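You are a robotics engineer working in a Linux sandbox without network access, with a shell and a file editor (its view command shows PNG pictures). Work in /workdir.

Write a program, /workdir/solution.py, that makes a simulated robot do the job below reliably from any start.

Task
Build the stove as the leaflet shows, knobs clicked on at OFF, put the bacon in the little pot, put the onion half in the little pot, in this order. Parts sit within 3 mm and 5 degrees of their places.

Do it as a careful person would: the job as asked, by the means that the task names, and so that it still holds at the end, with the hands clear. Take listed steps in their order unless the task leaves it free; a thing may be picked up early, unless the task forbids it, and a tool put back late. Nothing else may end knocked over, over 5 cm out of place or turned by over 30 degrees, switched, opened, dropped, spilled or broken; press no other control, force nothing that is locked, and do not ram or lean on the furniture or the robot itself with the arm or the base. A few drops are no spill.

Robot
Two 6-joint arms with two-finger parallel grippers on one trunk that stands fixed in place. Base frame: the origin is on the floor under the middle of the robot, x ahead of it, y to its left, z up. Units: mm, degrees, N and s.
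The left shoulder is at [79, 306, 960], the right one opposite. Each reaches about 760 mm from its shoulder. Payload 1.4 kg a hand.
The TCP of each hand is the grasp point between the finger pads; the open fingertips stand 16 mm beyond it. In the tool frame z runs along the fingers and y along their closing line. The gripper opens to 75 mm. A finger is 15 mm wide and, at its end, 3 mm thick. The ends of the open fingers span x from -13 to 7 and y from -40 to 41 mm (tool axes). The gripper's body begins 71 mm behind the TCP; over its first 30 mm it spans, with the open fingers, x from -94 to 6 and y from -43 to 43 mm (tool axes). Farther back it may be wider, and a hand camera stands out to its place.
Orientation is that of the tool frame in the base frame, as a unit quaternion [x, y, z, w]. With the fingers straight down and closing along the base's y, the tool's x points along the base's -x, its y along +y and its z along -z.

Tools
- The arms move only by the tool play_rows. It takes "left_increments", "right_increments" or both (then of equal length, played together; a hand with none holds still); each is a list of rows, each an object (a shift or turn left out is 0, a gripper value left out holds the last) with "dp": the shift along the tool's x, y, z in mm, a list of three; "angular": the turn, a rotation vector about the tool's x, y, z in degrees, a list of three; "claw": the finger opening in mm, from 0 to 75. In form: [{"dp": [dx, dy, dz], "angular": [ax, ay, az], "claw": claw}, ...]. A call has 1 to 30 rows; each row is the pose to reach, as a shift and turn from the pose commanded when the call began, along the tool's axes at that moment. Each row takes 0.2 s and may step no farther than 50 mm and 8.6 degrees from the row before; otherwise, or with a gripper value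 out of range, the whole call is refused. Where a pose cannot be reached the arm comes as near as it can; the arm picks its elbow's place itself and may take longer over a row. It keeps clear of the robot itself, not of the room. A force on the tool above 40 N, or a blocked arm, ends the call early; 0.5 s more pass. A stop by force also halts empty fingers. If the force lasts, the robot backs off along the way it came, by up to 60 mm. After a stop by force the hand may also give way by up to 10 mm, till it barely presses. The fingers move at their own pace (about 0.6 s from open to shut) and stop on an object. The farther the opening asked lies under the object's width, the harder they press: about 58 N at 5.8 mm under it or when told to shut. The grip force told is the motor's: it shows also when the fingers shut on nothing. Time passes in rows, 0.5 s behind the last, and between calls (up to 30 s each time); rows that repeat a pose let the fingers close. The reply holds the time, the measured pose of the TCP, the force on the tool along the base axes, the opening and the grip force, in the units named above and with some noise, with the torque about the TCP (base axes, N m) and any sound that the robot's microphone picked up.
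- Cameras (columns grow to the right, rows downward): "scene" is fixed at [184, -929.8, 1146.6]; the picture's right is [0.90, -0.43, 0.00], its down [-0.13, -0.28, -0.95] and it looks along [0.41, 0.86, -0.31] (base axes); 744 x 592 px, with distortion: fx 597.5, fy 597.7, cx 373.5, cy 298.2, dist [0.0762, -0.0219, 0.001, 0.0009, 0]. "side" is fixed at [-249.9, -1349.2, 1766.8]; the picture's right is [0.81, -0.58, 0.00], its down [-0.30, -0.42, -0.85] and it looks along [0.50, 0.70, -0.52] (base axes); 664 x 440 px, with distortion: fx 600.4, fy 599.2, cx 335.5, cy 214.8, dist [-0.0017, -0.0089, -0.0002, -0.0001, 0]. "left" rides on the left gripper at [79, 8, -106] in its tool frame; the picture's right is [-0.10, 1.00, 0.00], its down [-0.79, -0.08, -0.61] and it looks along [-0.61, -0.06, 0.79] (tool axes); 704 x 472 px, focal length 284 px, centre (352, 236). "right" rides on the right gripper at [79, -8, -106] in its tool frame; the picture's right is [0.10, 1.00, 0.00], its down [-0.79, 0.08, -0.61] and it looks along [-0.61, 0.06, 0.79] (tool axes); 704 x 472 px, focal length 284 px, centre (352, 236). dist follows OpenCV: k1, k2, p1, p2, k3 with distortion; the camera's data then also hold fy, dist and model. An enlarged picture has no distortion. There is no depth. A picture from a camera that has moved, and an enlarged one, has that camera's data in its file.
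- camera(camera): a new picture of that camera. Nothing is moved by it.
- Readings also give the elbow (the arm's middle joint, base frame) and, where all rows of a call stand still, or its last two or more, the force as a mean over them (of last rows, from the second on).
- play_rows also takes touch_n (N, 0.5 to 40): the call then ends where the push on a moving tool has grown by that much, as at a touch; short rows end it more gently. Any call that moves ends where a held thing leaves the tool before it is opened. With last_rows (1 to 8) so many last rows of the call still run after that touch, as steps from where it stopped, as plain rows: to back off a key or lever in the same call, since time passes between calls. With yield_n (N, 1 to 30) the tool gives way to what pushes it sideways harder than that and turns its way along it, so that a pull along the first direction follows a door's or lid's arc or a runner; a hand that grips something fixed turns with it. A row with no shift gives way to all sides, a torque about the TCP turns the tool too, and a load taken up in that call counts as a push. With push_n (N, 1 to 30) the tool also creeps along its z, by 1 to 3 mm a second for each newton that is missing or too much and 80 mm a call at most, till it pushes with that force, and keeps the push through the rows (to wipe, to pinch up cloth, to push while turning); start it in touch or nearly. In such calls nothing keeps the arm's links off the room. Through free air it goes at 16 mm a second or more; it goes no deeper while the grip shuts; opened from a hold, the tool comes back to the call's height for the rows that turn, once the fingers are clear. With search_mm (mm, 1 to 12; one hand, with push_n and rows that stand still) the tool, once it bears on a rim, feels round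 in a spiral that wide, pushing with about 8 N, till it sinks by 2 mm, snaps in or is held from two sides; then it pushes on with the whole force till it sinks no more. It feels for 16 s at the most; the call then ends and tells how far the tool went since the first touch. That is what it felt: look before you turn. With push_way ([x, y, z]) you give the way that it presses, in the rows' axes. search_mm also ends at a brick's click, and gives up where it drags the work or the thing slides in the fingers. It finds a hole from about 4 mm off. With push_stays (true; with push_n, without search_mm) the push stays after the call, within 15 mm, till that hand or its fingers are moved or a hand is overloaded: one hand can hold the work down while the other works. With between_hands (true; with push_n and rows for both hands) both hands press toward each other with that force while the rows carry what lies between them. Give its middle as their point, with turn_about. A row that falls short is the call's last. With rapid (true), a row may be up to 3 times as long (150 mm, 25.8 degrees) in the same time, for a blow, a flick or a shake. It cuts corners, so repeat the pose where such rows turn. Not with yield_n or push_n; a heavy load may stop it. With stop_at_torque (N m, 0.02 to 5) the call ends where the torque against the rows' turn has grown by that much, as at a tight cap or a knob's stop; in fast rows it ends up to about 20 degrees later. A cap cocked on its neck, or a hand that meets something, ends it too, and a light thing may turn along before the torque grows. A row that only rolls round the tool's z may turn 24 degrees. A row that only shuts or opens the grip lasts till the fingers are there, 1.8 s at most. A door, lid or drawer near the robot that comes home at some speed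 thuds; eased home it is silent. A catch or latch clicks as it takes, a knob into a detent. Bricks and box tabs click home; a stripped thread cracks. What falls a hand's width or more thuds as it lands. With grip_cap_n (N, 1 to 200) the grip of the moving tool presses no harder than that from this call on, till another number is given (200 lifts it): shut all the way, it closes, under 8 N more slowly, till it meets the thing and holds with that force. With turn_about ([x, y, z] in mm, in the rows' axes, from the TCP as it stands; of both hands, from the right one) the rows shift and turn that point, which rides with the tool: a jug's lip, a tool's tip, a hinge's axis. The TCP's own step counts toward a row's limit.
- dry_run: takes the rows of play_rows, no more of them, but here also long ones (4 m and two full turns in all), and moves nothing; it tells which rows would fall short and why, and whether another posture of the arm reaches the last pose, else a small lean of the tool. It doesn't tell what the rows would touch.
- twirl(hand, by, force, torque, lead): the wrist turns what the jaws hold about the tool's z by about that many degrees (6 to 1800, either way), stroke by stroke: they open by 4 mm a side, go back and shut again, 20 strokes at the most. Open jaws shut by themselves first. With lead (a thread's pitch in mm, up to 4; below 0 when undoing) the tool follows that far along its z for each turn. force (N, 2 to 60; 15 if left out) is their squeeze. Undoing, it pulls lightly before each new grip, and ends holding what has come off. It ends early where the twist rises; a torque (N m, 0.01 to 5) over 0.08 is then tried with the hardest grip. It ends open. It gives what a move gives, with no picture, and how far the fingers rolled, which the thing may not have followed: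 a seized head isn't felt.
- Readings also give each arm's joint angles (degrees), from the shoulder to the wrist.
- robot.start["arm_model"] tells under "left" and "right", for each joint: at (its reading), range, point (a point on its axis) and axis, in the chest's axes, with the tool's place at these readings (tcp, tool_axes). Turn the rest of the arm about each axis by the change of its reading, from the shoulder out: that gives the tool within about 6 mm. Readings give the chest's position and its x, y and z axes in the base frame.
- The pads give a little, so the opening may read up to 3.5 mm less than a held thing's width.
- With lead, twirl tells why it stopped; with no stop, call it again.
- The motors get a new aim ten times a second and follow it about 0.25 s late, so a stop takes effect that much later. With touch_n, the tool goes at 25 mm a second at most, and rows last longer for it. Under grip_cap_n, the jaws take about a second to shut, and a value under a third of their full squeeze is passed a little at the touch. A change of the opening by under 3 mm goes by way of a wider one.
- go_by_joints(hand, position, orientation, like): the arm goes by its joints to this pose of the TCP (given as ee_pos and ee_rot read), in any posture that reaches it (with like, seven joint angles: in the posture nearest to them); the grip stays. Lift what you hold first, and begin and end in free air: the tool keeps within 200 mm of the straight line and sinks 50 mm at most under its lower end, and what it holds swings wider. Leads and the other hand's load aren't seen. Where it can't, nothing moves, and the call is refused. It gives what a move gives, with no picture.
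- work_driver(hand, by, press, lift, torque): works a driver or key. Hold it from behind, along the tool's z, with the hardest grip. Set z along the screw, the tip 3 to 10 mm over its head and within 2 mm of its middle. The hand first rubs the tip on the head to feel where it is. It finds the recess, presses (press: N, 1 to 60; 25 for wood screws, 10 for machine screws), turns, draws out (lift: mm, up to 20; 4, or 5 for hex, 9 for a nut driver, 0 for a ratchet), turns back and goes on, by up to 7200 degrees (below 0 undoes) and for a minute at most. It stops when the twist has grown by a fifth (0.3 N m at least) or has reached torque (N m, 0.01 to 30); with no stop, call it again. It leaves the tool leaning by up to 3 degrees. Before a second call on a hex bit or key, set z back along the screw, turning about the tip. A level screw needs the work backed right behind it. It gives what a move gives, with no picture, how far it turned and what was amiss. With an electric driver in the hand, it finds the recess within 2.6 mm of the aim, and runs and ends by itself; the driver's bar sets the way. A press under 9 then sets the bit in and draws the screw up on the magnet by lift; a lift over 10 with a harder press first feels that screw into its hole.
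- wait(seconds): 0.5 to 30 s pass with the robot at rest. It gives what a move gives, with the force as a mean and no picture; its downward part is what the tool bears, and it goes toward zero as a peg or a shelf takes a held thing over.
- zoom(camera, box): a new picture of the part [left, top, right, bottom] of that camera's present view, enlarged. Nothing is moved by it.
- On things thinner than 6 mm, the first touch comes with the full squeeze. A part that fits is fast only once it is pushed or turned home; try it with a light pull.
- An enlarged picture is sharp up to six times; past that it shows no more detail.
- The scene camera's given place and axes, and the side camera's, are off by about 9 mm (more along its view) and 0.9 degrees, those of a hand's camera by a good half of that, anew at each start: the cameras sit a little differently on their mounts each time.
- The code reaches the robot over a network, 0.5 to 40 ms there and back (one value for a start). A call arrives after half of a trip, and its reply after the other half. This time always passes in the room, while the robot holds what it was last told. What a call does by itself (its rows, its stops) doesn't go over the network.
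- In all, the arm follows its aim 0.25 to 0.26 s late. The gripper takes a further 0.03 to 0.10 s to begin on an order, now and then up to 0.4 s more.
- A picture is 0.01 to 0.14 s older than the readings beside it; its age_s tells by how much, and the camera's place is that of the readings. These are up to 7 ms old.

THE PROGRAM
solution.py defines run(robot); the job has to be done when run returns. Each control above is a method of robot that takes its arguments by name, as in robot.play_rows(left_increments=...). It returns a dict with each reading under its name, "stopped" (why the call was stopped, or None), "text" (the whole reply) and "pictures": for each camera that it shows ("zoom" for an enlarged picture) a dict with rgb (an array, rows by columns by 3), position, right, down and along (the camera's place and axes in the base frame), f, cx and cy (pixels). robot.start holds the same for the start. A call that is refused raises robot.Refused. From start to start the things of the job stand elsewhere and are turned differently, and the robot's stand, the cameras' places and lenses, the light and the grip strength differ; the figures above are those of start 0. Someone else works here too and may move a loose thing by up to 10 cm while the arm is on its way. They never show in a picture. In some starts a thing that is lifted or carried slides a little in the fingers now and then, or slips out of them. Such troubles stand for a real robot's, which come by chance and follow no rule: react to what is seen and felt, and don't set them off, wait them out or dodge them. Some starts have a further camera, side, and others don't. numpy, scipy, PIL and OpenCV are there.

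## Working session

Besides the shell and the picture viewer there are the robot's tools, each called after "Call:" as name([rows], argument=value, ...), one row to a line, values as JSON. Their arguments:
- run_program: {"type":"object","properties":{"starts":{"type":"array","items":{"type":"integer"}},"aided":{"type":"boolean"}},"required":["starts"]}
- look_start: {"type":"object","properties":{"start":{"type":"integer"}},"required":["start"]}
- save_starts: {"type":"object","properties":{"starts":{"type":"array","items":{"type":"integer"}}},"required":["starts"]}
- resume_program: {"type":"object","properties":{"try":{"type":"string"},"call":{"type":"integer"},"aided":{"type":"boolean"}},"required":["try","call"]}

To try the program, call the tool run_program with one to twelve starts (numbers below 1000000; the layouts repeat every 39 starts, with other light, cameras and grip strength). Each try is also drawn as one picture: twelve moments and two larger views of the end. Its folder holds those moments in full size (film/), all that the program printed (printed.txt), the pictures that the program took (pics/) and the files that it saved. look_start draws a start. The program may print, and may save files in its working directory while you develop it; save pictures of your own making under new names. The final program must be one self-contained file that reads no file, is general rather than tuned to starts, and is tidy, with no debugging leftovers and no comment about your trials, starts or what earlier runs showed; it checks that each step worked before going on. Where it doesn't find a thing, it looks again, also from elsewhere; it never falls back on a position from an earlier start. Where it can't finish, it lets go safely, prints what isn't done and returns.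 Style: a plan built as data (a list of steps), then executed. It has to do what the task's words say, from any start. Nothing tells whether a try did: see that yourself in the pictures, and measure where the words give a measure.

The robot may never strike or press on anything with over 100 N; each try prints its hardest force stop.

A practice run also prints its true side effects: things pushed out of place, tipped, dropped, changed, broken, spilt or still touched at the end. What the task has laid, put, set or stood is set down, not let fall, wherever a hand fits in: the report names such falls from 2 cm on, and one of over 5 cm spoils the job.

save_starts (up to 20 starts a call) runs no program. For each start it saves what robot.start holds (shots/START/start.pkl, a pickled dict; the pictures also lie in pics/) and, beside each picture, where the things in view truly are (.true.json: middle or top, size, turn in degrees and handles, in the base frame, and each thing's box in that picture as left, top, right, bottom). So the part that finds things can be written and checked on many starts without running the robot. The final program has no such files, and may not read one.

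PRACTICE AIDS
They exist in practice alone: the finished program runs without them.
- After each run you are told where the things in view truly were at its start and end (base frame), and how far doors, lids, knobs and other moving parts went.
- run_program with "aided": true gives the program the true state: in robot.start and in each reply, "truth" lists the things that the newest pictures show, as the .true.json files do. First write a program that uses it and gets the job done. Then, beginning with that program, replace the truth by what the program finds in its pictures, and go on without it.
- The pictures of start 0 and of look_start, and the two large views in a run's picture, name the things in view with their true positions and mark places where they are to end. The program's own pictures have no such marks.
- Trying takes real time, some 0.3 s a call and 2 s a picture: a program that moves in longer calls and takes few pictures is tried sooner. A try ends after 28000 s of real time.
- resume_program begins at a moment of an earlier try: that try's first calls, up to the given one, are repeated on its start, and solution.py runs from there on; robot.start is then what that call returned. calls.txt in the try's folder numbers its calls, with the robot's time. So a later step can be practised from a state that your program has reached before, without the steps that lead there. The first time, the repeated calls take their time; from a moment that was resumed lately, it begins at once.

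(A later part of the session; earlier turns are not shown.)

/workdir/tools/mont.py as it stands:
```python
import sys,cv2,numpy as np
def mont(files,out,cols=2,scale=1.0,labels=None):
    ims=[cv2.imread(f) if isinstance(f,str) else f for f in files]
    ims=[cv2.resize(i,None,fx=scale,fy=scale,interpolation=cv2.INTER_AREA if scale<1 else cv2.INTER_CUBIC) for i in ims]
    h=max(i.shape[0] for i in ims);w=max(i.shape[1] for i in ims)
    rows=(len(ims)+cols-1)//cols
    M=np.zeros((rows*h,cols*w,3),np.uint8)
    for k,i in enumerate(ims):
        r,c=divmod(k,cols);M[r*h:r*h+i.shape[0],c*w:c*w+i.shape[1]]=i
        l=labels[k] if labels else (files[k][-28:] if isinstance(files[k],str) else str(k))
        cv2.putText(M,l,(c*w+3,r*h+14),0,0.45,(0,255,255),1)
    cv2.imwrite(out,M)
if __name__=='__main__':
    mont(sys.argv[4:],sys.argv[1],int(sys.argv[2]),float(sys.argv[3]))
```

```bash
cd /workdir; cat src/60_seeing.py src/70_planning.py src/25_things.py
```

```text
# ---------------------------------------------------------------- finding things in pictures

GOOD_FIT, POOR_FIT = 0.45, 0.36


def best_fit(fits):
    return max(fits, key=lambda fit: fit.score, default=Fit(HOME, 0.0, 0, None))


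def fit_stove_about(view, frame, turns, bodies=((STOVE, HOME),), others=()):
    """The best fit of the stove some centimetres round a pose, turned by about one of the angles."""
    starts = slide(view, bodies, [frame @ pose(rot_z(yaw)) for yaw in turns], 60, others, grain=3, keep=3)
    fits = [refine([view], bodies, start, spread(15, 4), others, reach=8) for _, start in starts]
    return best_fit(fit for fit in fits if fit.count > 100)


def find_stove(view):
    """The best fit of the stove anywhere within reach."""
    places = floor_grid((250, -500), (800, 700), 16)
    origins = np.dstack([places, np.full(places.shape[:2], WORKTOP + STOVE_HEIGHT)])
    turns = [yaw + half for yaw in range(-12, 13, 6) for half in (0, 180)]
    yaws = range(0, 180, 12)
    likely = likely_places(colour_match([view], STOVE_COLOURS, origins, yaws), origins, yaws, 3)
    return best_fit(fit_stove_about(view, frame, turns) for _, frame in likely)


def fit_stove(scene, view):
    """The stove, with the parts that are fast on it, near where it is expected in the view."""
    arm, doubt = view.arm, np.sqrt(np.diag(scene.calibration.doubt(view)))
    fast = [thing for thing in scene.built if thing.kind.name not in (POT.name, *FOOD)]
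    bodies = [(STOVE, HOME)] + [(thing.kind.shape, thing.frame) for thing in fast]
    others = scene.bodies(arm.held, *fast) + ([(arm.held.kind.shape, arm.tool @ arm.grip)] if arm.held else [])
    if doubt[:3].max() > 8:
        return fit_stove_about(view, scene.stove, range(-8, 9, 4), bodies, others)
    prior = spread(3 * doubt[:3] + 1, 3 * doubt[3:] + 0.4)
    starts = slide(view, bodies, [scene.stove], 4 * doubt[:3].max() + 6, others, grain=2, keep=2)
    fits = [refine([view], bodies, scene.stove, prior, others, 6 if doubt[:3].max() > 3 else 3, start)
            for _, start in starts]
    return best_fit(fit for fit in fits if fit.count > 40)


def fit_near(view, kind, expected, prior, others, tries, reach):
    """The fit of a part that should be at expected; where that is poor, the tries are slid over the view."""
    bodies = [(kind.shape, HOME)]
    fit = refine([view], bodies, expected, prior, others, reach=2.5)
    if fit.score > GOOD_FIT + 0.15:
        return fit
    return best_fit([fit] + [refine([view], bodies, start, 4 * prior, others, reach=2)
                             for _, start in slide(view, bodies, tries, reach, others, keep=4)])


def find_board(scene, views, side):
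    """The best fit of a board on that side of the stove."""
    middle, yaws = scene.stove[:2, 3] + [0, side * 390], range(-8, 9, 2)
    places = floor_grid(middle - 200, middle + 200, 4)
    origins = np.dstack([places, np.full(places.shape[:2], scene.table)])
    prior, others = spread((15, 15, 0.5), (0.1, 0.1, 3)), [(STOVE, scene.stove)]
    return best_fit(refine(views, [(BOARD, HOME)], frame, prior, others, reach=8)
                    for _, frame in likely_places(outline_match(views, BOARD_OUTLINE, origins, yaws), origins, yaws, 8))


def fit_part(scene, views, kind, frames, reach, others, keep=4):
    """The best fit of a part that rests as one of the frames does, within reach (mm) of there."""
    view, bodies, fits = views[0], [(kind.shape, HOME)], []
    eye = view.frame[:3, 3]
    for _, start in slide(view, bodies, frames, reach, others, grain=1.5, keep=keep):
        height = min(frames, key=lambda frame: np.abs(frame - start)[:3, :3].sum())[2, 3]
        place = eye + (start[:3, 3] - eye) * (height - eye[2]) / (start[2, 3] - eye[2])
        for rest in scene.rests(kind, place, yaw_of(start)):
            if abs(lean_of(rest) - lean_of(start)) < 16:
                place = eye + (start[:3, 3] - eye) * (rest[2, 3] - eye[2]) / (start[2, 3] - eye[2])
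                lean, slack = (6.0, 3.0) if lean_of(rest) > 1 else (0.6, 1.0)
                prior = spread((6, 6, slack), (lean, lean, 12 if kind.period else lean))
                fit = refine(views, bodies, pose(rest[:3, :3], place), prior, others, reach=2.5)
                fits.append(fit._replace(score=fit.score - 0.002 * lean))
    return best_fit(fits)


def fit_any_turn(scene, views, kind, place, reach, others):
    """The best fit of a part near a place, however it is turned."""
    yaws = range(0, kind.period, 15 if kind.radius < 40 else 8) or [0]
    frames = [rest for yaw in yaws for rest in scene.rests(kind, place, yaw)]
    fit = fit_part(scene, views, kind, frames, reach, others, keep=4 if kind.period else 2)
    if kind.period and fit.score > 0.2:
        frames = [fit.frame @ pose(rot_z(yaw)) for yaw in yaws]
        fit = best_fit([fit, fit_part(scene, views, kind, frames, 2, others)])
    return fit


def fit_askew(view, kind, fit, others):
    """The fit as it is if it is good; else the best one near it, however the part leans."""
    if fit.score > GOOD_FIT + 0.12 or not fit.count:
        return fit
    lean, bodies = math.degrees(math.atan(0.85 * BOARD_HEIGHT / kind.radius)), [(kind.shape, HOME)]
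    leans = [turn(rot_z(way)[0] * lean * share) for way in range(0, 360, 30) for share in (0.5, 1.1)]
    yaws = yaw_of(fit.frame) + np.array([0, -7, 7] if kind.period else [0])
    frames = [fit.frame] + [pose(leant @ rot_z(yaw), fit.frame[:3, 3]) for leant in leans for yaw in yaws]
    free = best_fit(refine([view], bodies, start, spread(4, 5), others)
                    for _, start in slide(view, bodies, frames, 10, others, keep=6))
    return best_fit([fit, free._replace(score=free.score - 0.04)])


def clearest_views(views, kind, place, others):
    """The few views that show most of a part at that place, the best first."""
    def worth(view):
        return len(view.contour([(kind.shape, pose(None, place))], others)) / length(view.frame[:3, 3] - place)

    ranked = sorted(((worth(view), view) for view in views), key=lambda pair: -pair[0])
    return [view for value, view in ranked[:3] if value > 0.4 * ranked[0][0]]


def identify(scene, views, kinds, place, closely=False, itself=None):
    """The best (score, part) near a place for a part that lies in one of these ways."""
    others = [(STOVE, scene.stove)] + [body for body in scene.bodies(itself) if length(body[1][:3, 3] - place) < 220]
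    clear, found = clearest_views(views, kinds[0], place, others), [(0.0, Thing(kinds[0], shift(*place)))]
    for kind in kinds if clear else ():
        fit = fit_any_turn(scene, clear, kind, place, 25 if closely else 14, others)
        fit = fit_askew(clear[0], kind, fit, others) if closely else fit
        found.append((fit.score, Thing(kind, fit.frame)))
    return max(found, key=lambda pair: pair[0])


def find_parts(scene, views, kinds):
    """What may be parts of these kinds, where no known thing is, as (colour match, score, part); the best first."""
    low, high = scene.extent()
    origins = scene.grounded(floor_grid(low - [110, 230], high + [0, 170], 5))
    found = []
    for match, frame in likely_places(colour_match(views, kinds[0].colours, origins, [0]), origins, [0], 16):
        if len(found) < scene.lacking(kinds[0].name) + 3 and match > 0.1 and not scene.taken(kinds[0], frame):
            found.append((match, *identify(scene, views, kinds, frame[:3, 3])))
            debug_note("candidate", found[-1][2].kind.name, frame[:3, 3], match, found[-1][1], found[-1][2].frame[:3, 3], lean_of(found[-1][2].frame), yaw_of(found[-1][2].frame))  #DBG
    return sorted(found, key=lambda entry: -entry[0] - 2 * entry[1])


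# ---------------------------------------------------------------- choosing holds and routes

HOVER, FINGER_GAP = 50.0, 4.0
RELAY_COST, UNSAFE_COST = 9.0, 70.0

# A place for a part: its pose on the stove, the turns that are as good, how high above it the part meets its
# guide, and its cost.
Goal = namedtuple("Goal", "seat turns entry cost")

# One carry. hold is the tool's pose on the part, landing the part's pose on the stove when it is set down.
Leg = namedtuple("Leg", "cost arm hold width landing entry final")


def crowding(blocks, tools, width):
    """The cost of each tool pose from how near the hand comes to obstacles."""
    free = gaps(blocks, tools, hand_points(width), enough=10.0)
    return (1.5 * np.maximum(3 - free, 0) ** 2 + (10 - free) / 10).sum(0)


def opening(blocks, tool, width):
    """How far to open the fingers round a part, so that they have room on both their sides."""
    least = crowding(blocks, tool[None], width + 2 * FINGER_GAP)
    for gap in (10.0, 8.0, 6.0, 5.0):
        if crowding(blocks, tool[None], width + 3 * gap) < least + 1:
            return min(width + 2 * gap, OPEN)
    return width + 2 * FINGER_GAP


def posture_costs(arm, tools):
    """The cost of each tool pose from how awkward it is for the arm; endless if out of reach."""
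    joints, raised = arm.joints_for(tools), arm.joints_for(shift(z=0.6 * HOVER) @ tools)
    elbow, sway, roll = (joints[..., k] - arm.offsets[k] for k in (2, 4, 5))
    costs = (np.maximum(62 - elbow, elbow - 130).clip(0) / 14) ** 2 + ((sway - 90) / 30) ** 2 + (roll / 70) ** 2
    for failed in arm.shunned:
        near = np.linalg.norm(tools[:, :3, 3] - failed[:3, 3], axis=1) < 30
        costs += 8 * near * np.exp(6 * ((tools[:, :3, :3] * failed[:3, :3]).sum((1, 2)) - 3))
    return np.where((arm.spare(joints) > 4) & (arm.spare(raised) > 1), costs, np.inf)


def hold_costs(arms, kind, frame, turns, blocks):
    """The cost of each hold on a part that stands at frame and is turned, by turn, arm, azimuth and variant."""
    tools, allowed = frame @ kind.holds.poses, np.isfinite(kind.holds.costs)
    wanted = np.any([np.roll(allowed, angle // AZIMUTHS.step, 0) for angle in turns], 0)
    costs = np.full((len(arms), *wanted.shape), np.inf)
    costs[:, wanted] = [posture_costs(arm, tools[wanted]) for arm in arms]
    for width in np.unique(kind.holds.widths) if blocks else ():
        chosen = (costs.min(0) < 25) & (kind.holds.widths == width)
        costs[:, chosen] += crowding(blocks, tools[chosen], width + 2 * FINGER_GAP)
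        costs[:, ~chosen & (kind.holds.widths == width)] = np.inf
    return np.array([np.roll(costs, -angle // AZIMUTHS.step, 1) for angle in turns])


def plan_leg(scene, arms, thing, goals):
    """The next carry on a part's cheapest way to one of its goals.

    Where no hand can take it there in one hold, it is first set down where it can be taken anew.
    """
    kind, blocks = thing.kind, scene.blocks(thing)
    take = hold_costs(arms, kind, thing.frame, [0], blocks)[0] + kind.holds.costs
    take += [np.abs(arm.joints_for(thing.frame @ kind.holds.poses) - arm.joints).sum(-1).clip(0, 90) / 30
             for arm in arms]

    def cheapest(costs, goal, final):
        which, arm, azimuth, variant = np.unravel_index(np.argmin(costs), costs.shape)
        return Leg(costs.min(), arms[arm], kind.holds.poses[azimuth, variant], kind.holds.widths[variant],
                   goal.seat @ pose(rot_z(goal.turns[which])), goal.entry, final)

    legs, finish = [], np.full_like(take, np.inf)
    for goal in sorted(goals, key=lambda goal: goal.cost):
        if goal.cost < finish.min() + 4:
            put = 2 * hold_costs(arms, kind, scene.stove @ goal.seat, goal.turns, blocks) + goal.cost
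            legs.append(cheapest(take + put, goal, True))
            finish = np.minimum(finish, put.min(0) + kind.holds.costs)

    def relay(spot, obstacles):
        goal = Goal(inverse(scene.stove) @ shift(*spot), range(0, kind.period or 360, 10), 0.0, RELAY_COST)
        there = hold_costs(arms, kind, shift(*spot), goal.turns, obstacles)
        return cheapest(take + there + (there + finish).min((1, 2, 3), keepdims=True) + goal.cost, goal, False)

    if min(leg.cost for leg in legs) > take.min() + finish.min() + RELAY_COST:
        bounds = sorted(((relay(spot, []).cost, *spot) for spot in scene.free_spots(thing)))
        for bound, *spot in bounds[:25]:
            if bound + 2 < min(leg.cost for leg in legs):
                legs.append(relay(spot, blocks))
    return min(legs, key=lambda leg: leg.cost)


def goals_in_pot(scene, kind):
    """Places in the pot for a piece of food, with room left for another; lower and farther ones cost less."""
    floor = scene.pot.frame[:3, 3] + POT_FLOOR * UP
    inside = [thing for thing in scene.built if thing.kind.name in FOOD]
    outward = inverse(scene.stove)[:2, 0]
    goals = []
    for place in np.vstack([circle(POT_FLOOR_RADIUS - kind.radius - 4, 0), circle(20, 0)[:12 * bool(inside)]]):
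        touch = max((thing.kind.radius + kind.radius + 1 - length((thing.frame[:3, 3] - floor - place)[:2])
                     for thing in inside), default=0)
        cost = max(touch, 0) ** 2 if inside else 1 - place[:2] @ outward / length(place)
        goals += [Goal(shift(*floor + place + drop * UP), ALL_ROUND, POT.height - POT_FLOOR - drop, cost + extra)
                  for drop, extra in ((0, 0), (7, 3), (14, 7), (24, 20), (34, 30))]
    return goals


def goals_of(scene, step, kind):
    if step.seat is None:
        return goals_in_pot(scene, kind)
    return [Goal(step.seat, range(0, 360, kind.period or 10), step.entry, 0.0)]


# ---------------------------------------------------------------- the things of the job

# What the hand has to keep clear of: a rounded rectangle (or only its wall), solid from its top downward.
Block = namedtuple("Block", "frame top half radius wall", defaults=((0.0, 0.0), 0.0, 0.0))

# A way to hold a part: at which azimuths, how wide it is there, how high the fingertips stand on it, and
# where the pads lie along and across the tool's azimuth.
Way = namedtuple("Way", "azimuths width tips outward aside", defaults=(0.0, 0.0))

# All tool poses round a part and their costs, by azimuth and variant, with each variant's width.
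Holds = namedtuple("Holds", "poses costs widths")

# A kind of part. Its frame lies in the middle of its underside, and it looks the same after a turn by
# period (0 if round). Its weight and the squeeze that it bears are in N.
Kind = namedtuple("Kind", "name shape blocks radius height period weight squeeze holds colours")

HOME = np.eye(4)
AZIMUTHS, ALL_ROUND = range(0, 360, 5), range(0, 360, 10)
TILTS = (-27, -19, -10, 0, 8, 16, 22, 28, 33, 37, 41, 44, 47, 50, 53)
STOVE_HEIGHT, STOVE_HALF = 52.0, (165.0, 105.0)
BURNERS, STEMS = ((-82.0, 28.0), (82.0, 28.0)), ((-45.0, -76.0), (45.0, -76.0))
BOARD_HALF, BOARD_HEIGHT, BOARD_WALL = (160.0, 130.0), 9.0, (10.0, 39.0)
POT_FLOOR, POT_FLOOR_RADIUS = 4.0, 55.8
FIRM, GENTLE = 200, 14


def holds(*ways):
    poses, costs, widths = [], [], []
    for way, tilt in itertools.product(ways, TILTS):
        for rank, tip in enumerate(way.tips):
            axes = pointing(0, tilt)
            height = tip + 5.5 * math.cos(math.radians(tilt)) + 6.0 * abs(math.sin(math.radians(tilt)))
            tool = pose(axes, [way.outward, way.aside, height] - 10.5 * axes[:, 2])
            poses.append([pose(rot_z(azimuth)) @ tool for azimuth in AZIMUTHS])
            costs.append(np.where(np.isin(AZIMUTHS, way.azimuths), 2.0 * rank + ((tilt - 10) / 22) ** 2, np.inf))
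            widths.append(way.width)
    return Holds(np.swapaxes(poses, 0, 1), np.transpose(costs), np.array(widths))


def circle(radius, height, count=12):
    angles = (np.arange(count) + 0.5) * 2 * math.pi / count
    return np.c_[radius * np.cos(angles), radius * np.sin(angles), np.full(count, height)]


def rectangle(x, y, height):
    """Points along the sides of a rectangle of these half lengths."""
    marks = np.linspace(-0.85, 0.85, 5)
    return np.array([(a * x, b * y, height) for k in marks for end in (-1, 1) for a, b in ((k, end), (end, k))])


def stove_shape():
    shape = Shape(5).box((-165, 165), (-104.8, 104.8), (-45, 0), radius=4, crease=0, foot=False)
    for x, y in BURNERS:
        shape.lathe([(0, 0, -1), (54.9, 0, 0.5), (54.9, 3.6, 0.3), (53.1, 4.9, 0), (0, 4.9, -1)], (x, y, 0), 3)
        shape.lathe([(0, 4.9, -1), (9.9, 4.9, 0), (9.9, 17, 0.5), (7.2, 19.2, 1), (0, 19.2, -1)], (x, y, 0), 1.5)
    for x, y in STEMS:
        shape.lathe([(0, 0, -1), (7.9, 0, 1), (7.9, 3, 1), (2.9, 3, -1), (2.9, 14.9, 0), (2, 16, 0), (0, 16, -1)],
                    (x, y, 0), 1.5)
    return shape


def board_shape():
    (x, y), (thickness, height) = BOARD_HALF, BOARD_WALL
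    return Shape(6).box((-x, x), (-y, y), (0, BOARD_HEIGHT)).box((x - thickness, x), (-y, y), (0, height), foot=False)


def knob_kind():
    shape = Shape(1.5).lathe([(0, 0, -1), (15.9, 0, 1), (15.9, 13.3, 0.5), (14.6, 15.7, 0.5), (0, 15.7, -1)])
    shape.box((-4.1, 4.1), (-15.2, 15.2), (13.7, 26.6), radius=1.2, crease=0.2, foot=False)
    pointer = [(-1.5, 2, 26.6), (1.5, 2, 26.6), (1.5, 14.3, 26.6), (-1.5, 14.3, 26.6)]
    for i in range(4):
        shape.line(pointer[i - 1], pointer[i], UP, UP, crease=2, spacing=1)
    return Kind("knob", shape, [Block(HOME, 27, radius=16)], 16, 27, 360, 0.2, FIRM, holds(Way(ALL_ROUND, 32, (4, 7))),
                [(circle(10, 13), "black brown"), (circle(27, 12), "not black")])


def base_kind():
    shape = Shape(2).lathe([(10.5, 0, -1), (29, 0, 0.5), (29, 11.15, 1), (16.35, 11.15, 0.7), (16.35, 16.1, 1),
                            (15, 18.2, 1), (10.5, 18.2, 1)])
    return Kind("alloy base", shape, [Block(HOME, 11, radius=28.5), Block(HOME, 18, radius=16.2)], 28.5, 18, 0, 0.6, FIRM,
                holds(Way(ALL_ROUND, 57, (3, 5))), [(circle(22, 11), "grey white"), (circle(39, 9), "not grey white")])


def ring_kind():
    shape = Shape(2).lathe([(17.3, 0, 0.5), (26.1, 0, 0.5), (26.1, 10.5, 0.5), (25.65, 11.25, 0.5), (18.15, 11.25, 1),
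                            (17.3, 10.1, 1)])
    return Kind("brass ring", shape, [Block(HOME, 12, radius=25.5)], 25.5, 12, 0, 0.8, FIRM,
                holds(Way(ALL_ROUND, 51, (3, 5))), [(circle(21, 9), "brass"), (circle(36, 8), "not brass")])


def cover_kind():
    shape = Shape(2).lathe([(0, 0, -1), (15, 0, 0), (15, 5.1, -1), (27.8, 5.1, 1), (27.8, 12.5, 0.5), (0, 14, -1)])
    return Kind("black cover", shape, [Block(HOME, 14, radius=28)], 28, 14, 0, 1.0, FIRM,
                holds(Way(ALL_ROUND, 56, (3, 5))), [(circle(21, 12), "black grey"), (circle(39, 10), "not black grey")])


def support_kind():
    shape, blocks = Shape(3).lathe([(56.6, 0, 0), (63.4, 0, 0), (63.4, 6.6, 0.2), (56.6, 6.6, 0.2)]), []
    diagonals = (45, 135, 225, 315)
    for angle in diagonals:
        upright = pose(rot_z(angle) @ rot_x(90))
        shape.prism([(56.9, 6.6), (62.9, 6.6), (62.9, 49.4), (56.9, 49.4)], -3.2, 3.2, upright, 0.5, 0)
        shape.prism([(31.3, 42.5), (57.9, 33.3), (57.9, 49.4), (31.3, 49.4)], -3.2, 3.2, upright, 0.5, 0)
        blocks.append(Block(pose(rot_z(angle)) @ shift(46.4), 50, (15.6, 3.2)))
    blocks.append(Block(HOME, 7, radius=59.1, wall=3.4))
    return Kind("pan support", shape, blocks, 62.5, 50, 90, 2.0, FIRM,
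                holds(Way(diagonals, 6.4, (31,), outward=-53), Way(diagonals, 6.4, (31,), outward=50)),
                [(circle(59, 4, 24), "black brown"), (circle(74, 4), "not black"), (circle(42, 4), "not black")])


def pot_kind():
    shape = Shape(2).lathe([(0, 0, -1), (53.2, 0, 0), (60, 12.6, 0), (60.2, 53.2, -1), (61.2, 53.7, 0), (61.2, 55.7, 0),
                            (60.2, 56.2, 0), (58.4, 55.2, 1.5), (56.7, 4, -1), (0, 4, -1)], spacing=4)
    blocks = [Block(HOME, 56, radius=59, wall=2.2), Block(HOME, POT_FLOOR, radius=59)]
    for angle in (0, 180):
        shape.box((56, 77.8), (-17.5, 17.5), (42.6, 50.5), frame=pose(rot_z(angle)), radius=2, crease=0)
        blocks.append(Block(pose(rot_z(angle)) @ shift(69), 50.5, (9, 17.4)))
    off_handles = [azimuth for azimuth in AZIMUTHS if abs(wrap(azimuth, 180)) <= 50]
    return Kind("little pot", shape, blocks, 61, 56, 180, 5.5, FIRM,
                holds(*[Way(off_handles, 3.5, (39,), aside=aside) for aside in (-59.3, 59.3)]),
                [(circle(46, 54), "cream board grey"), (circle(59, 25, 24), "red")])


def bacon_kind(lying):
    """The piece of bacon, lying as this rotation turns it."""
    x, y, height = np.abs(lying @ [38, 30, 27])
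    shape = Shape(1.5)
    for layer in ((-13.2, 0.0), (0.0, 7.3), (7.3, 13.2)):
        shape.box((-18.6, 18.6), (-14.7, 14.7), layer, frame=pose(lying, UP * height / 2), radius=1.0, crease=0.4)
    tips = (height / 2 - 5, height - 11)
    return Kind("bacon", shape, [Block(HOME, height, (x / 2, y / 2))], math.hypot(x, y) / 2, height,
                180 if lying[2, 2] > 0.5 else 360, 0.3, GENTLE, holds(Way((0, 180), y, tips), Way((90, 270), x, tips)),
                [(circle(10, 22), "brown red black grey"), (circle(36, 14), "not brown red black grey")])


def onion_kind():
    dome = [(22 * math.cos(a), 4.5 + 23.7 * math.sin(a), 0) for a in np.radians(range(0, 90, 12))]
    shape = Shape(2).lathe([(0, 0, -1), (21, 0, 1), *dome, (3.5, 28.2, 1), (0, 28.2, -1)])
    return Kind("onion half", shape, [Block(HOME, 28, radius=22)], 22, 28, 0, 0.3, GENTLE,
                holds(Way(ALL_ROUND, 44, (2.5, 4.5))),
                [(circle(13, 15), "white cream grey"), (circle(33, 12), "not white cream grey")])


STOVE, BOARD = stove_shape(), board_shape()
STOVE_BLOCKS = [Block(HOME, 0, STOVE_HALF)] + [
    Block(shift(*at), top, radius=radius) for places, tiers in ((BURNERS, ((55, 5), (10, 19))), (STEMS, ((8, 3), (4, 16))))
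    for at in places for radius, top in tiers]
STOVE_COLOURS = [(rectangle(150, 92, 0), "white grey"), (rectangle(200, 140, 0), "not white")] + [
    (circle(38, 5, 6) + [*at, 0], "not board table") for at in BURNERS]
BOARD_BLOCKS = [Block(HOME, BOARD_HEIGHT, BOARD_HALF),
                Block(shift(BOARD_HALF[0] - BOARD_WALL[0] / 2), BOARD_WALL[1], (BOARD_WALL[0] / 2, BOARD_HALF[1]))]
BOARD_OUTLINE = np.array([(1, 1, 1), (-1, 1, 1), (-1, -1, 1), (1, -1, 1)]) * (*BOARD_HALF, BOARD_HEIGHT)
KNOB, BASE, RING, COVER, SUPPORT, POT, ONION = (
    make() for make in (knob_kind, base_kind, ring_kind, cover_kind, support_kind, pot_kind, onion_kind))
BACON, BACON_ON_SIDE, BACON_ON_END = (bacon_kind(lying) for lying in (np.eye(3), rot_x(90), rot_y(90)))
FOOD = (BACON.name, ONION.name)

# The parts on the table, each with its ways of lying and its number, the easiest to tell first.
PARTS = (((POT,), 1), ((RING,), 2), ((SUPPORT,), 2), ((BASE,), 2), ((COVER,), 2), ((KNOB,), 2), ((ONION,), 1),
         ((BACON, BACON_ON_SIDE, BACON_ON_END), 1))
```

```bash
cd /workdir; cat tools/dbg.sh; cat dev/debug.py; cat dev/load.py; cat dev/t_fits.py
```

```text
#!/bin/bash
# dbg.sh RUN from-regex [n]
sed 's/  */ /g; s/\[ /[/g' /workdir/runs/$1/dbg.txt | awk -v p="$2" '$0~p{f=1} f' | head -${3:-40} | cut -c1-${4:-170}
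import pickle,time
np.set_printoptions(precision=2,suppress=True,linewidth=200)
DBG=dict(follow=[],looks=[],notes=[])
def debug_follow(arm,motors,ways,path,push):
    DBG['follow'].append(dict(h=arm.hand,want=motors,ways=ways,got=arm.motors.copy(),order=arm.order.copy(),path=np.array(path),held=arm.held.kind.name if arm.held else None,grip=arm.grip,push=push,trim=arm.trim.copy(),clock=arm.reply['clock'],force=arm.reply[arm.hand+'_wrist_force']))
def debug_look(arm,view,picture):
    view.index=len(DBG['looks'])
    DBG['looks'].append(dict(h=arm.hand,pic={k:(v if k!='rgb' else cv2.imencode('.png',v)[1]) for k,v in picture.items()},angles=view.angles,frame=view.frame.copy(),width=arm.width,mount=arm.mount,tool=arm.tool))
def debug_save(robot,**more):
    pickle.dump(dict({k:v for k,v in DBG.items() if k!='file'},start=robot.start,**more),open('log.pkl','wb'))
def debug_note(*what):
    def fmt(x):
        if isinstance(x,(float,np.floating)): return '%.2f'%x
        if isinstance(x,(list,tuple)): return '('+' '.join(fmt(y) for y in x)+')'
        return str(x)
    line=' '.join(fmt(x) for x in what); DBG['notes'].append(line)
    if DBG.get('echo'): print(line)
    if DBG.get('file'): DBG['file'].write(line+'\n'); DBG['file'].flush()
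def debug_play(arm,reply):
    extra=[l for l in reply['text'].splitlines() if not l.startswith(('clock','left_','right_','chest ','left joints','right joints'))]
    if reply['stopped'] or extra: debug_note('   REPLY',reply['stopped'],extra,[k for k in reply if not k.startswith(('clock','left','right','chest ','text','stopped','pictures','truth'))])
def debug_start(robot):
    DBG['file']=open('dbg.txt','w'); DBG['t0']=time.time(); DBG['fits']=[]; return Spy(robot)
def debug_fit(what,view,kind,fit,expected,others,axes=None):
    d=difference(fit.frame,expected)
    if axes is not None: d=np.kron(np.eye(2),axes[:3,:3]).T@d
    debug_note('  ',what,'#%d'%view.index,kind.name,fit.score,int(fit.count),d,'lean',lean_of(fit.frame),'z',fit.frame[2,3])
    if 'fits' in DBG: DBG['fits'].append(dict(what=what,i=view.index,kind=KINDS_BY_NAME(kind),frame=fit.frame,expected=expected,view=view.frame.copy(),score=fit.score,others=[(SHAPE_INDEX(s),f) for s,f in others]))
ALLK=[KNOB,BASE,RING,COVER,SUPPORT,POT,ONION,BACON,BACON_ON_SIDE,BACON_ON_END]
def KINDS_BY_NAME(kind): return [k is kind for k in ALLK].index(True)
def SHAPE_INDEX(shape): return ([k.shape is shape for k in ALLK]+[shape is STOVE,True]).index(True)
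class Spy:
    def __init__(s,robot): s.r=robot; s.start=robot.start; s.Refused=robot.Refused; DBG['calls']=[]
    def __getattr__(s,name):
        def call(**kw):
            rep=getattr(s.r,name)(**kw); DBG['calls'].append((name,kw,{k:v for k,v in rep.items() if k!='pictures'})); return rep
        return call
import glob,sys,pickle,time
sys.path[:0]=['/workdir/tools','/workdir/dev']
for _f in sorted(glob.glob('/workdir/src/*.py')):
    exec(compile(open(_f).read(),_f,'exec'))
np.set_printoptions(precision=2,suppress=True,linewidth=200)
from mont import mont
def draw(view,bodies,others=(),img=None,col=(0,255,0),k=1,r=1):
    im=cv2.resize(view.rgb[...,::-1],None,fx=k,fy=k,interpolation=cv2.INTER_CUBIC) if img is None else img
    rows=view.contour(bodies,others)
    for p in view.project(rows[:,:3]): cv2.circle(im,tuple(np.round(((p+.5)*k-.5)*16).astype(int)),int(16*r),col,-1,cv2.LINE_AA,4)
    return im
def crop(view,im,frame,rad,k=1,out=460):
    c=carry(inverse(view.frame),frame[:3,3]); p=view.pixels(c)*k; s=rad*view.f/c[2]*k
    M=np.array([[out/2/s,0,out/2-p[0]*out/2/s],[0,out/2/s,out/2-p[1]*out/2/s]])
    return cv2.warpAffine(im,M,(out,out),flags=cv2.INTER_AREA if s>out/2 else cv2.INTER_CUBIC)
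exec(open('/workdir/dev/debug.py').read())
def getlog(run):
    L=pickle.load(open(glob.glob(f'/workdir/runs/{run}/log.pkl')[0],'rb'))
    return L
def logview(L,i):
    l=L['looks'][i]; p=dict(l['pic'],rgb=cv2.imdecode(l['pic']['rgb'],1)); v=View(p,l['frame']); v.blind=gripper_mask(v,l['frame']@inverse(l['mount']),l['width']); v.angles=l['angles']; v.index=i; v.l=l; return v
class FakeRobot:
    def __init__(s,start): s.start=start
NAMES={'alloy ring base':BASE,'bacon':BACON,'black flame cover':COVER,'brass flame ring':RING,'little pot':POT,'onion half':ONION,'pan support':SUPPORT,'stove knob':KNOB}
def truth(s):
    from lay import things
    return things(s%39)
def survey_views(s,calibrated=True):
    L=getlog(f'009_start{s}'); cal=Calibration(); arms={h:Arm(FakeRobot(L['start']),h,cal) for h in SIDES}
    if calibrated:
        cal.state=L['state'].copy(); cal.covariance=L['cov'].copy(); cal.errors(1)[3]=0; cal.errors(-1)[3]=0
    V=[]
    for i,l in enumerate(L['looks']):
        v=logview(L,i); v.arm=arms[l['h']]; v.arm.place(v); V.append(v)
    return cal,arms,V
def replay_survey(run,n=14):
    """calibrate on the first n looks of a log; gives scene, views"""
    L=getlog(run); cal=Calibration(); arms={h:Arm(FakeRobot(L['start']),h,cal) for h in SIDES}; V=[]
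    for i,l in enumerate(L['looks'][:n]):
        v=logview(L,i); v.arm=arms[l['h']]; v.arm.place(v); V.append(v)
    sc=Scene(cal); found=[(find_stove(v),v) for v in V[:4]]
    fit,v=max(found,key=lambda p:(p[0].score-.3)*p[0].count); cal.put_stove(fit.frame); cal.absorb(v,fit)
    for i in (4,5,6,0,1,2,3,11,12,13,7,8,9,10):
        v=V[i]; cal.moved(v.arm.side,math.inf); v.arm.place(v); f=fit_stove(sc,v)
        if f.score>.5: cal.absorb(v,f)
    for s in (1,-1): cal.moved(s,math.inf)
    for v in V: v.arm.place(v)
    return sc,V
"""usage: t_fits.py run idx... : overlay of logged fits by view index"""
exec(open('/workdir/dev/load.py').read())
L=getlog(sys.argv[1]); ims=[]
SH=[k.shape for k in ALLK]+[STOVE,BOARD]
for a in sys.argv[2:]:
    whole=a.endswith('w'); i=int(a.rstrip('w'))
    v=logview(L,i); fs=[f for f in L['fits'] if f['i']==i]
    if not fs: ims.append(v.rgb[...,::-1].copy()); continue
    f=fs[-1]; v.frame=f['view']; k=ALLK[f['kind']]; K=1 if whole else 3
    im=draw(v,[(k.shape,f['frame'])],[(SH[j],fr) for j,fr in f['others']],k=K,r=.7 if whole else 1.2)
    im=im if whole else crop(v,im,f['frame']@shift(z=k.height/2),k.radius+25,k=K,out=420)
    cv2.putText(im,'%d %s %.2f'%(i,f['what'],f['score']),(4,16),0,.55,(0,0,255),2); ims.append(im)
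h=max(i.shape[0] for i in ims); w=max(i.shape[1] for i in ims); cols=max(1,min(len(ims),1420//w))
out=np.zeros((h*-(-len(ims)//cols),w*cols,3),np.uint8)
for n,i in enumerate(ims): out[n//cols*h:n//cols*h+i.shape[0],n%cols*w:n%cols*w+i.shape[1]]=i
cv2.imwrite('/workdir/view/f.png',out)
```

```bash
cd /workdir; grep -n "STEP put the little pot" runs/024_start1/dbg.txt; awk '/STEP put the little pot/{f=1} f' runs/024_start1/dbg.txt | grep -v "follow\|play" | cut -c1-220 | head -120
```

```text
195:STEP put the little pot on the right support 526.18
STEP put the little pot on the right support 526.18
 leg little pot right 7.15 tilt 41.00 final True [ 12.22  57.22  66.3   27.98 119.34  40.43] [ 36.18  52.56  54.42  34.42  77.54 -14.22]
   inspect #46 little pot 0.60 292 [-2.79  0.74  3.02  0.13 -0.11 -0.67] lean 0.40 z 752.25
 leg little pot right 4.72 tilt 41.00 final True [ 12.33  56.53  66.82  28.44 119.63  41.27] [ 36.18  52.56  54.42  34.42  77.54 -14.22]
   take miss [-0.08 -0.05 -2.3   0.13 -0.08 -0.02]
   take miss [-1.32 -0.32 -2.74  0.06  0.26 -0.02]
   take miss [-0.53 -0.15 -1.1   0.11  0.04 -0.03]
   gripped 5.00 3.50 50.30 [ 0.4   0.04 -0.54  0.15 -0.21  0.  ]
   REPLY stopped in row 11 (right hand): the held thing left the tool; the commanded pose is now the measured one (stopped in row 11 (right hand): the held thing left the tool; the commanded pose is now the measured one)
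TROUBLE the right arm did not get there: stopped in row 11 (right hand): the held thing left the tool; the commanded pose is now the measured one
 leg little pot right 8.63 tilt 47.00 final True [  7.25  39.84 100.09  12.62 128.82  48.81] [25.99 54.41 54.62 25.76 79.69 -9.54]
   inspect #47 little pot 0.12 317 [ 12.03 -11.66   6.16  -2.76  -3.81   1.49] lean 4.34 z 758.40
TROUBLE the little pot is not where it was
candidate little pot [ 604.99 -246.98  747.16] 0.35 0.46 [ 599.02 -250.34  751.94] 0.09 -52.51
candidate little pot [ 524.99 -156.98  747.16] 0.12 0.17 [ 523.61 -139.73  746.63] 0.52 126.31
candidate little pot [ 519.99 -236.98  747.16] 0.12 0.10 [ 538.8  -236.51  747.25] 0.09 90.84
candidate little pot [ 544.99 -216.98  747.16] 0.11 0.06 [ 551.09 -212.49  746.88] 0.16 109.44
   examine #50 little pot 0.60 0 [  1.07   0.05  -0.82   0.18  -0.42 -52.53] lean 0.44 z 751.12
 leg little pot right 13.80 tilt 16.00 final False [-0.25 59.94 54.74 50.98 96.26 21.48] [ 17.92  49.39  74.97  48.91  75.89 -61.09]
   inspect #51 little pot 0.60 292 [   0.01   -0.6    -0.09    1.16   -0.11 -148.83] lean 0.46 z 751.03
 leg little pot right 10.36 tilt 47.00 final True [ 15.3   54.28  71.76  50.98 137.01  85.19] [25.99 54.41 54.62 25.76 79.69 -9.54]
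   inspect #52 little pot 0.60 279 [ -0.33   2.23   1.18   0.41   0.68 -47.82] lean 0.31 z 752.20
 leg little pot right 11.93 tilt 53.00 final True [ -8.25  69.78  45.31  40.61  41.94 -57.57] [25.58 49.3  67.84 11.66 78.44 -8.66]
   inspect #53 little pot 0.60 212 [  0.09  -1.96  -0.96  -0.53   0.07 -42.75] lean 0.26 z 751.24
 leg little pot right 7.01 tilt 47.00 final True [ -4.49  46.3   91.77  -1.6   74.1  -16.14] [25.99 54.41 54.62 25.76 79.69 -9.54]
   inspect #54 little pot 0.60 280 [ -1.66  -0.16   0.85  -0.26   0.23 -45.75] lean 0.57 z 752.10
 leg little pot right 7.29 tilt 47.00 final True [  5.78  39.43 103.45  -3.19 113.96  24.2 ] [25.99 54.41 54.62 25.76 79.69 -9.54]
   inspect #55 little pot 0.56 282 [  1.64   0.21  -1.39  -0.33  -0.36 -46.87] lean 0.28 z 750.71
TROUBLE no hold on the little pot was found
 leg little pot right 10.54 tilt 47.00 final True [ 15.7   57.61  65.18  58.78 136.95  90.46] [25.99 54.41 54.62 25.76 79.69 -9.54]
   inspect #56 little pot 0.57 283 [ -0.17   1.91   1.54   0.6   -0.22 152.53] lean 0.25 z 752.25
 leg little pot right 14.47 tilt 8.00 final False [  9.5   59.34  55.36  63.33  82.44 -68.23] [30.63 42.43 87.83 42.67 89.85  0.69]
   inspect #57 little pot 0.61 273 [  1.7   -0.8   -0.67  -0.27  -1.27 128.02] lean 0.80 z 751.58
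 leg little pot right 7.37 tilt 47.00 final True [ -5.7   48.99  86.77   2.18  67.23 -22.57] [25.99 54.41 54.62 25.76 79.69 -9.54]
   inspect #58 little pot 0.58 274 [ -3.2   -1.59   0.56  -0.34   0.16 128.12] lean 0.63 z 752.14
 leg little pot right 10.42 tilt 44.00 final True [ 9.85 41.21 99.24 -2.47 83.74 -6.77] [ 29.72  55.13  49.05  47.83  55.   -45.95]
   inspect #59 little pot 0.59 272 [ 1.5   0.03 -1.4   0.47 -0.24  7.24] lean 0.44 z 750.74
 leg little pot right 9.12 tilt 44.00 final True [  7.98  40.73 100.38  -2.36  77.28 -13.29] [ 29.72  55.13  49.05  47.83  55.   -45.95]
   take miss [ 8.84  2.54  9.87  0.77 -2.63  0.68]
TROUBLE the fingers did not get round the little pot
 leg little pot right 12.26 tilt 50.00 final True [  0.8   40.12 106.49 -14.89  97.26   6.15] [ 24.3   57.17  50.93  25.77  70.51 -17.09]
   inspect #60 little pot 0.56 286 [-0.41  1.3  -0.04  0.02  0.24 -1.23] lean 0.66 z 750.70
 leg little pot right 10.42 tilt 53.00 final True [  1.49  39.71 109.74 -20.33  99.06   6.98] [ 23.95  54.35  58.15  18.39  69.4  -16.29]
   take miss [-0.76  0.51 -2.08  0.16  0.4  -0.03]
   take miss [-0.68 -0.63 -2.45 -0.09  0.37 -0.35]
   take miss [-0.34 -0.52 -1.48 -0.08  0.25 -0.33]
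   gripped 4.30 3.50 49.90 [ 0.15  1.04 -0.34  0.24  0.15  0.08]
   in hand #61 little pot 0.51 248 [ 2.21 -5.34  5.86  4.08 -0.93 -5.39] lean 6.78 z 854.32
   stove 0.40 498.90 [-0.4  -2.92 -1.43  0.17  0.27 -0.43]
   line up [ 0.    0.83  0.   -0.62 -0.32  0.  ]
   line up [ 0.    0.8   0.   -0.63 -0.26  0.  ]
   line up [ 0.    0.81  0.   -0.49 -0.26  0.  ]
   line up [ 0.    0.88  0.   -0.46 -0.27  0.  ]
   lowered [ 1.78  0.21  0.31 -0.06 -0.49 -0.41] (-3.00 -0.70 -7.40)
   stove 0.57 1372.50 [-1.52  0.47  0.09  0.09 -0.51  0.  ]
   check #62 little pot 0.48 309 [ 6.87  1.7  -0.84  0.2   0.48 14.23] lean 0.52 z 843.19
   stove 0.58 1641.30 [-1.77  0.25  0.16  0.16 -0.18  0.17]
   check #63 little pot 0.53 266 [ 8.95 -0.9   0.55 -0.11  0.02  6.86] lean 0.11 z 843.74
TROUBLE the little pot does not sit right
 leg little pot left 4.42 tilt 33.00 final True [33.   49.3  57.3  41.47 87.25 -4.11] [ 31.2   46.3   62.71  39.56  82.66 -11.49]
   inspect #64 little pot 0.44 291 [-3.48  2.13  1.17  0.37  0.61  9.66] lean 0.81 z 844.91
TROUBLE the little pot is not where it was
candidate little pot [634.99 -46.98 741.3 ] 0.22 0.19 [647.34 -50.21 750.22] 15.31 132.98
candidate little pot [ 609.99 -111.98  747.16] 0.14 0.07 [ 601.33 -120.73  746.56] 0.17 146.57
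candidate little pot [539.99 -86.98 747.16] 0.12 0.08 [545.23 -91.76 747.73] 0.80 98.62
candidate little pot [ 564.99 -116.98  747.16] 0.12 0.10 [ 573.46 -121.05  747.42] 0.57 168.62
candidate little pot [674.99 -21.98 741.3 ] 0.21 0.17 [656.15 -10.28 741.4 ] 1.75 98.06
candidate little pot [644.99 -66.98 747.16] 0.18 0.10 [651.38 -66.15 750.98] 14.35 32.41
candidate little pot [674.99 -81.98 747.16] 0.17 0.14 [684.73 -98.49 746.99] 8.65 15.72
candidate little pot [674.99   8.02 741.3 ] 0.17 0.14 [674.13  10.59 740.06] 0.68 78.06
candidate little pot [674.99 108.02 741.3 ] 0.19 0.16 [679.11 105.97 740.64] 0.86 102.03
candidate little pot [674.99 128.02 741.3 ] 0.18 0.15 [693.93 141.41 742.4 ] 1.28 49.14
candidate little pot [674.99  83.02 741.3 ] 0.17 0.15 [662.68  90.08 741.59] 0.12 101.92
candidate little pot [674.99 -91.98 747.16] 0.19 0.18 [677.   -96.5  750.16] 11.90 129.30
candidate little pot [ 619.99 -176.98  747.16] 0.12 0.11 [ 619.42 -173.05  746.94] 0.81 124.44
candidate little pot [649.99 138.02 793.3 ] 0.30 0.26 [733.09 241.5  741.18] 1.32 114.43
candidate little pot [674.99 238.02 741.3 ] 0.11 0.14 [696.17 253.68 741.46] 0.14 157.77
   examine #81 little pot 0.14 0 [-35.96  -2.65   0.06  -0.19   0.97 110.3 ] lean 0.84 z 741.24
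```

```bash
cd /workdir; export OMP_NUM_THREADS=1 OPENBLAS_NUM_THREADS=1; python dev/t_fits.py 024_start1 46 47 50 51 52 53 61 62 63
```

```text
(no output)
```

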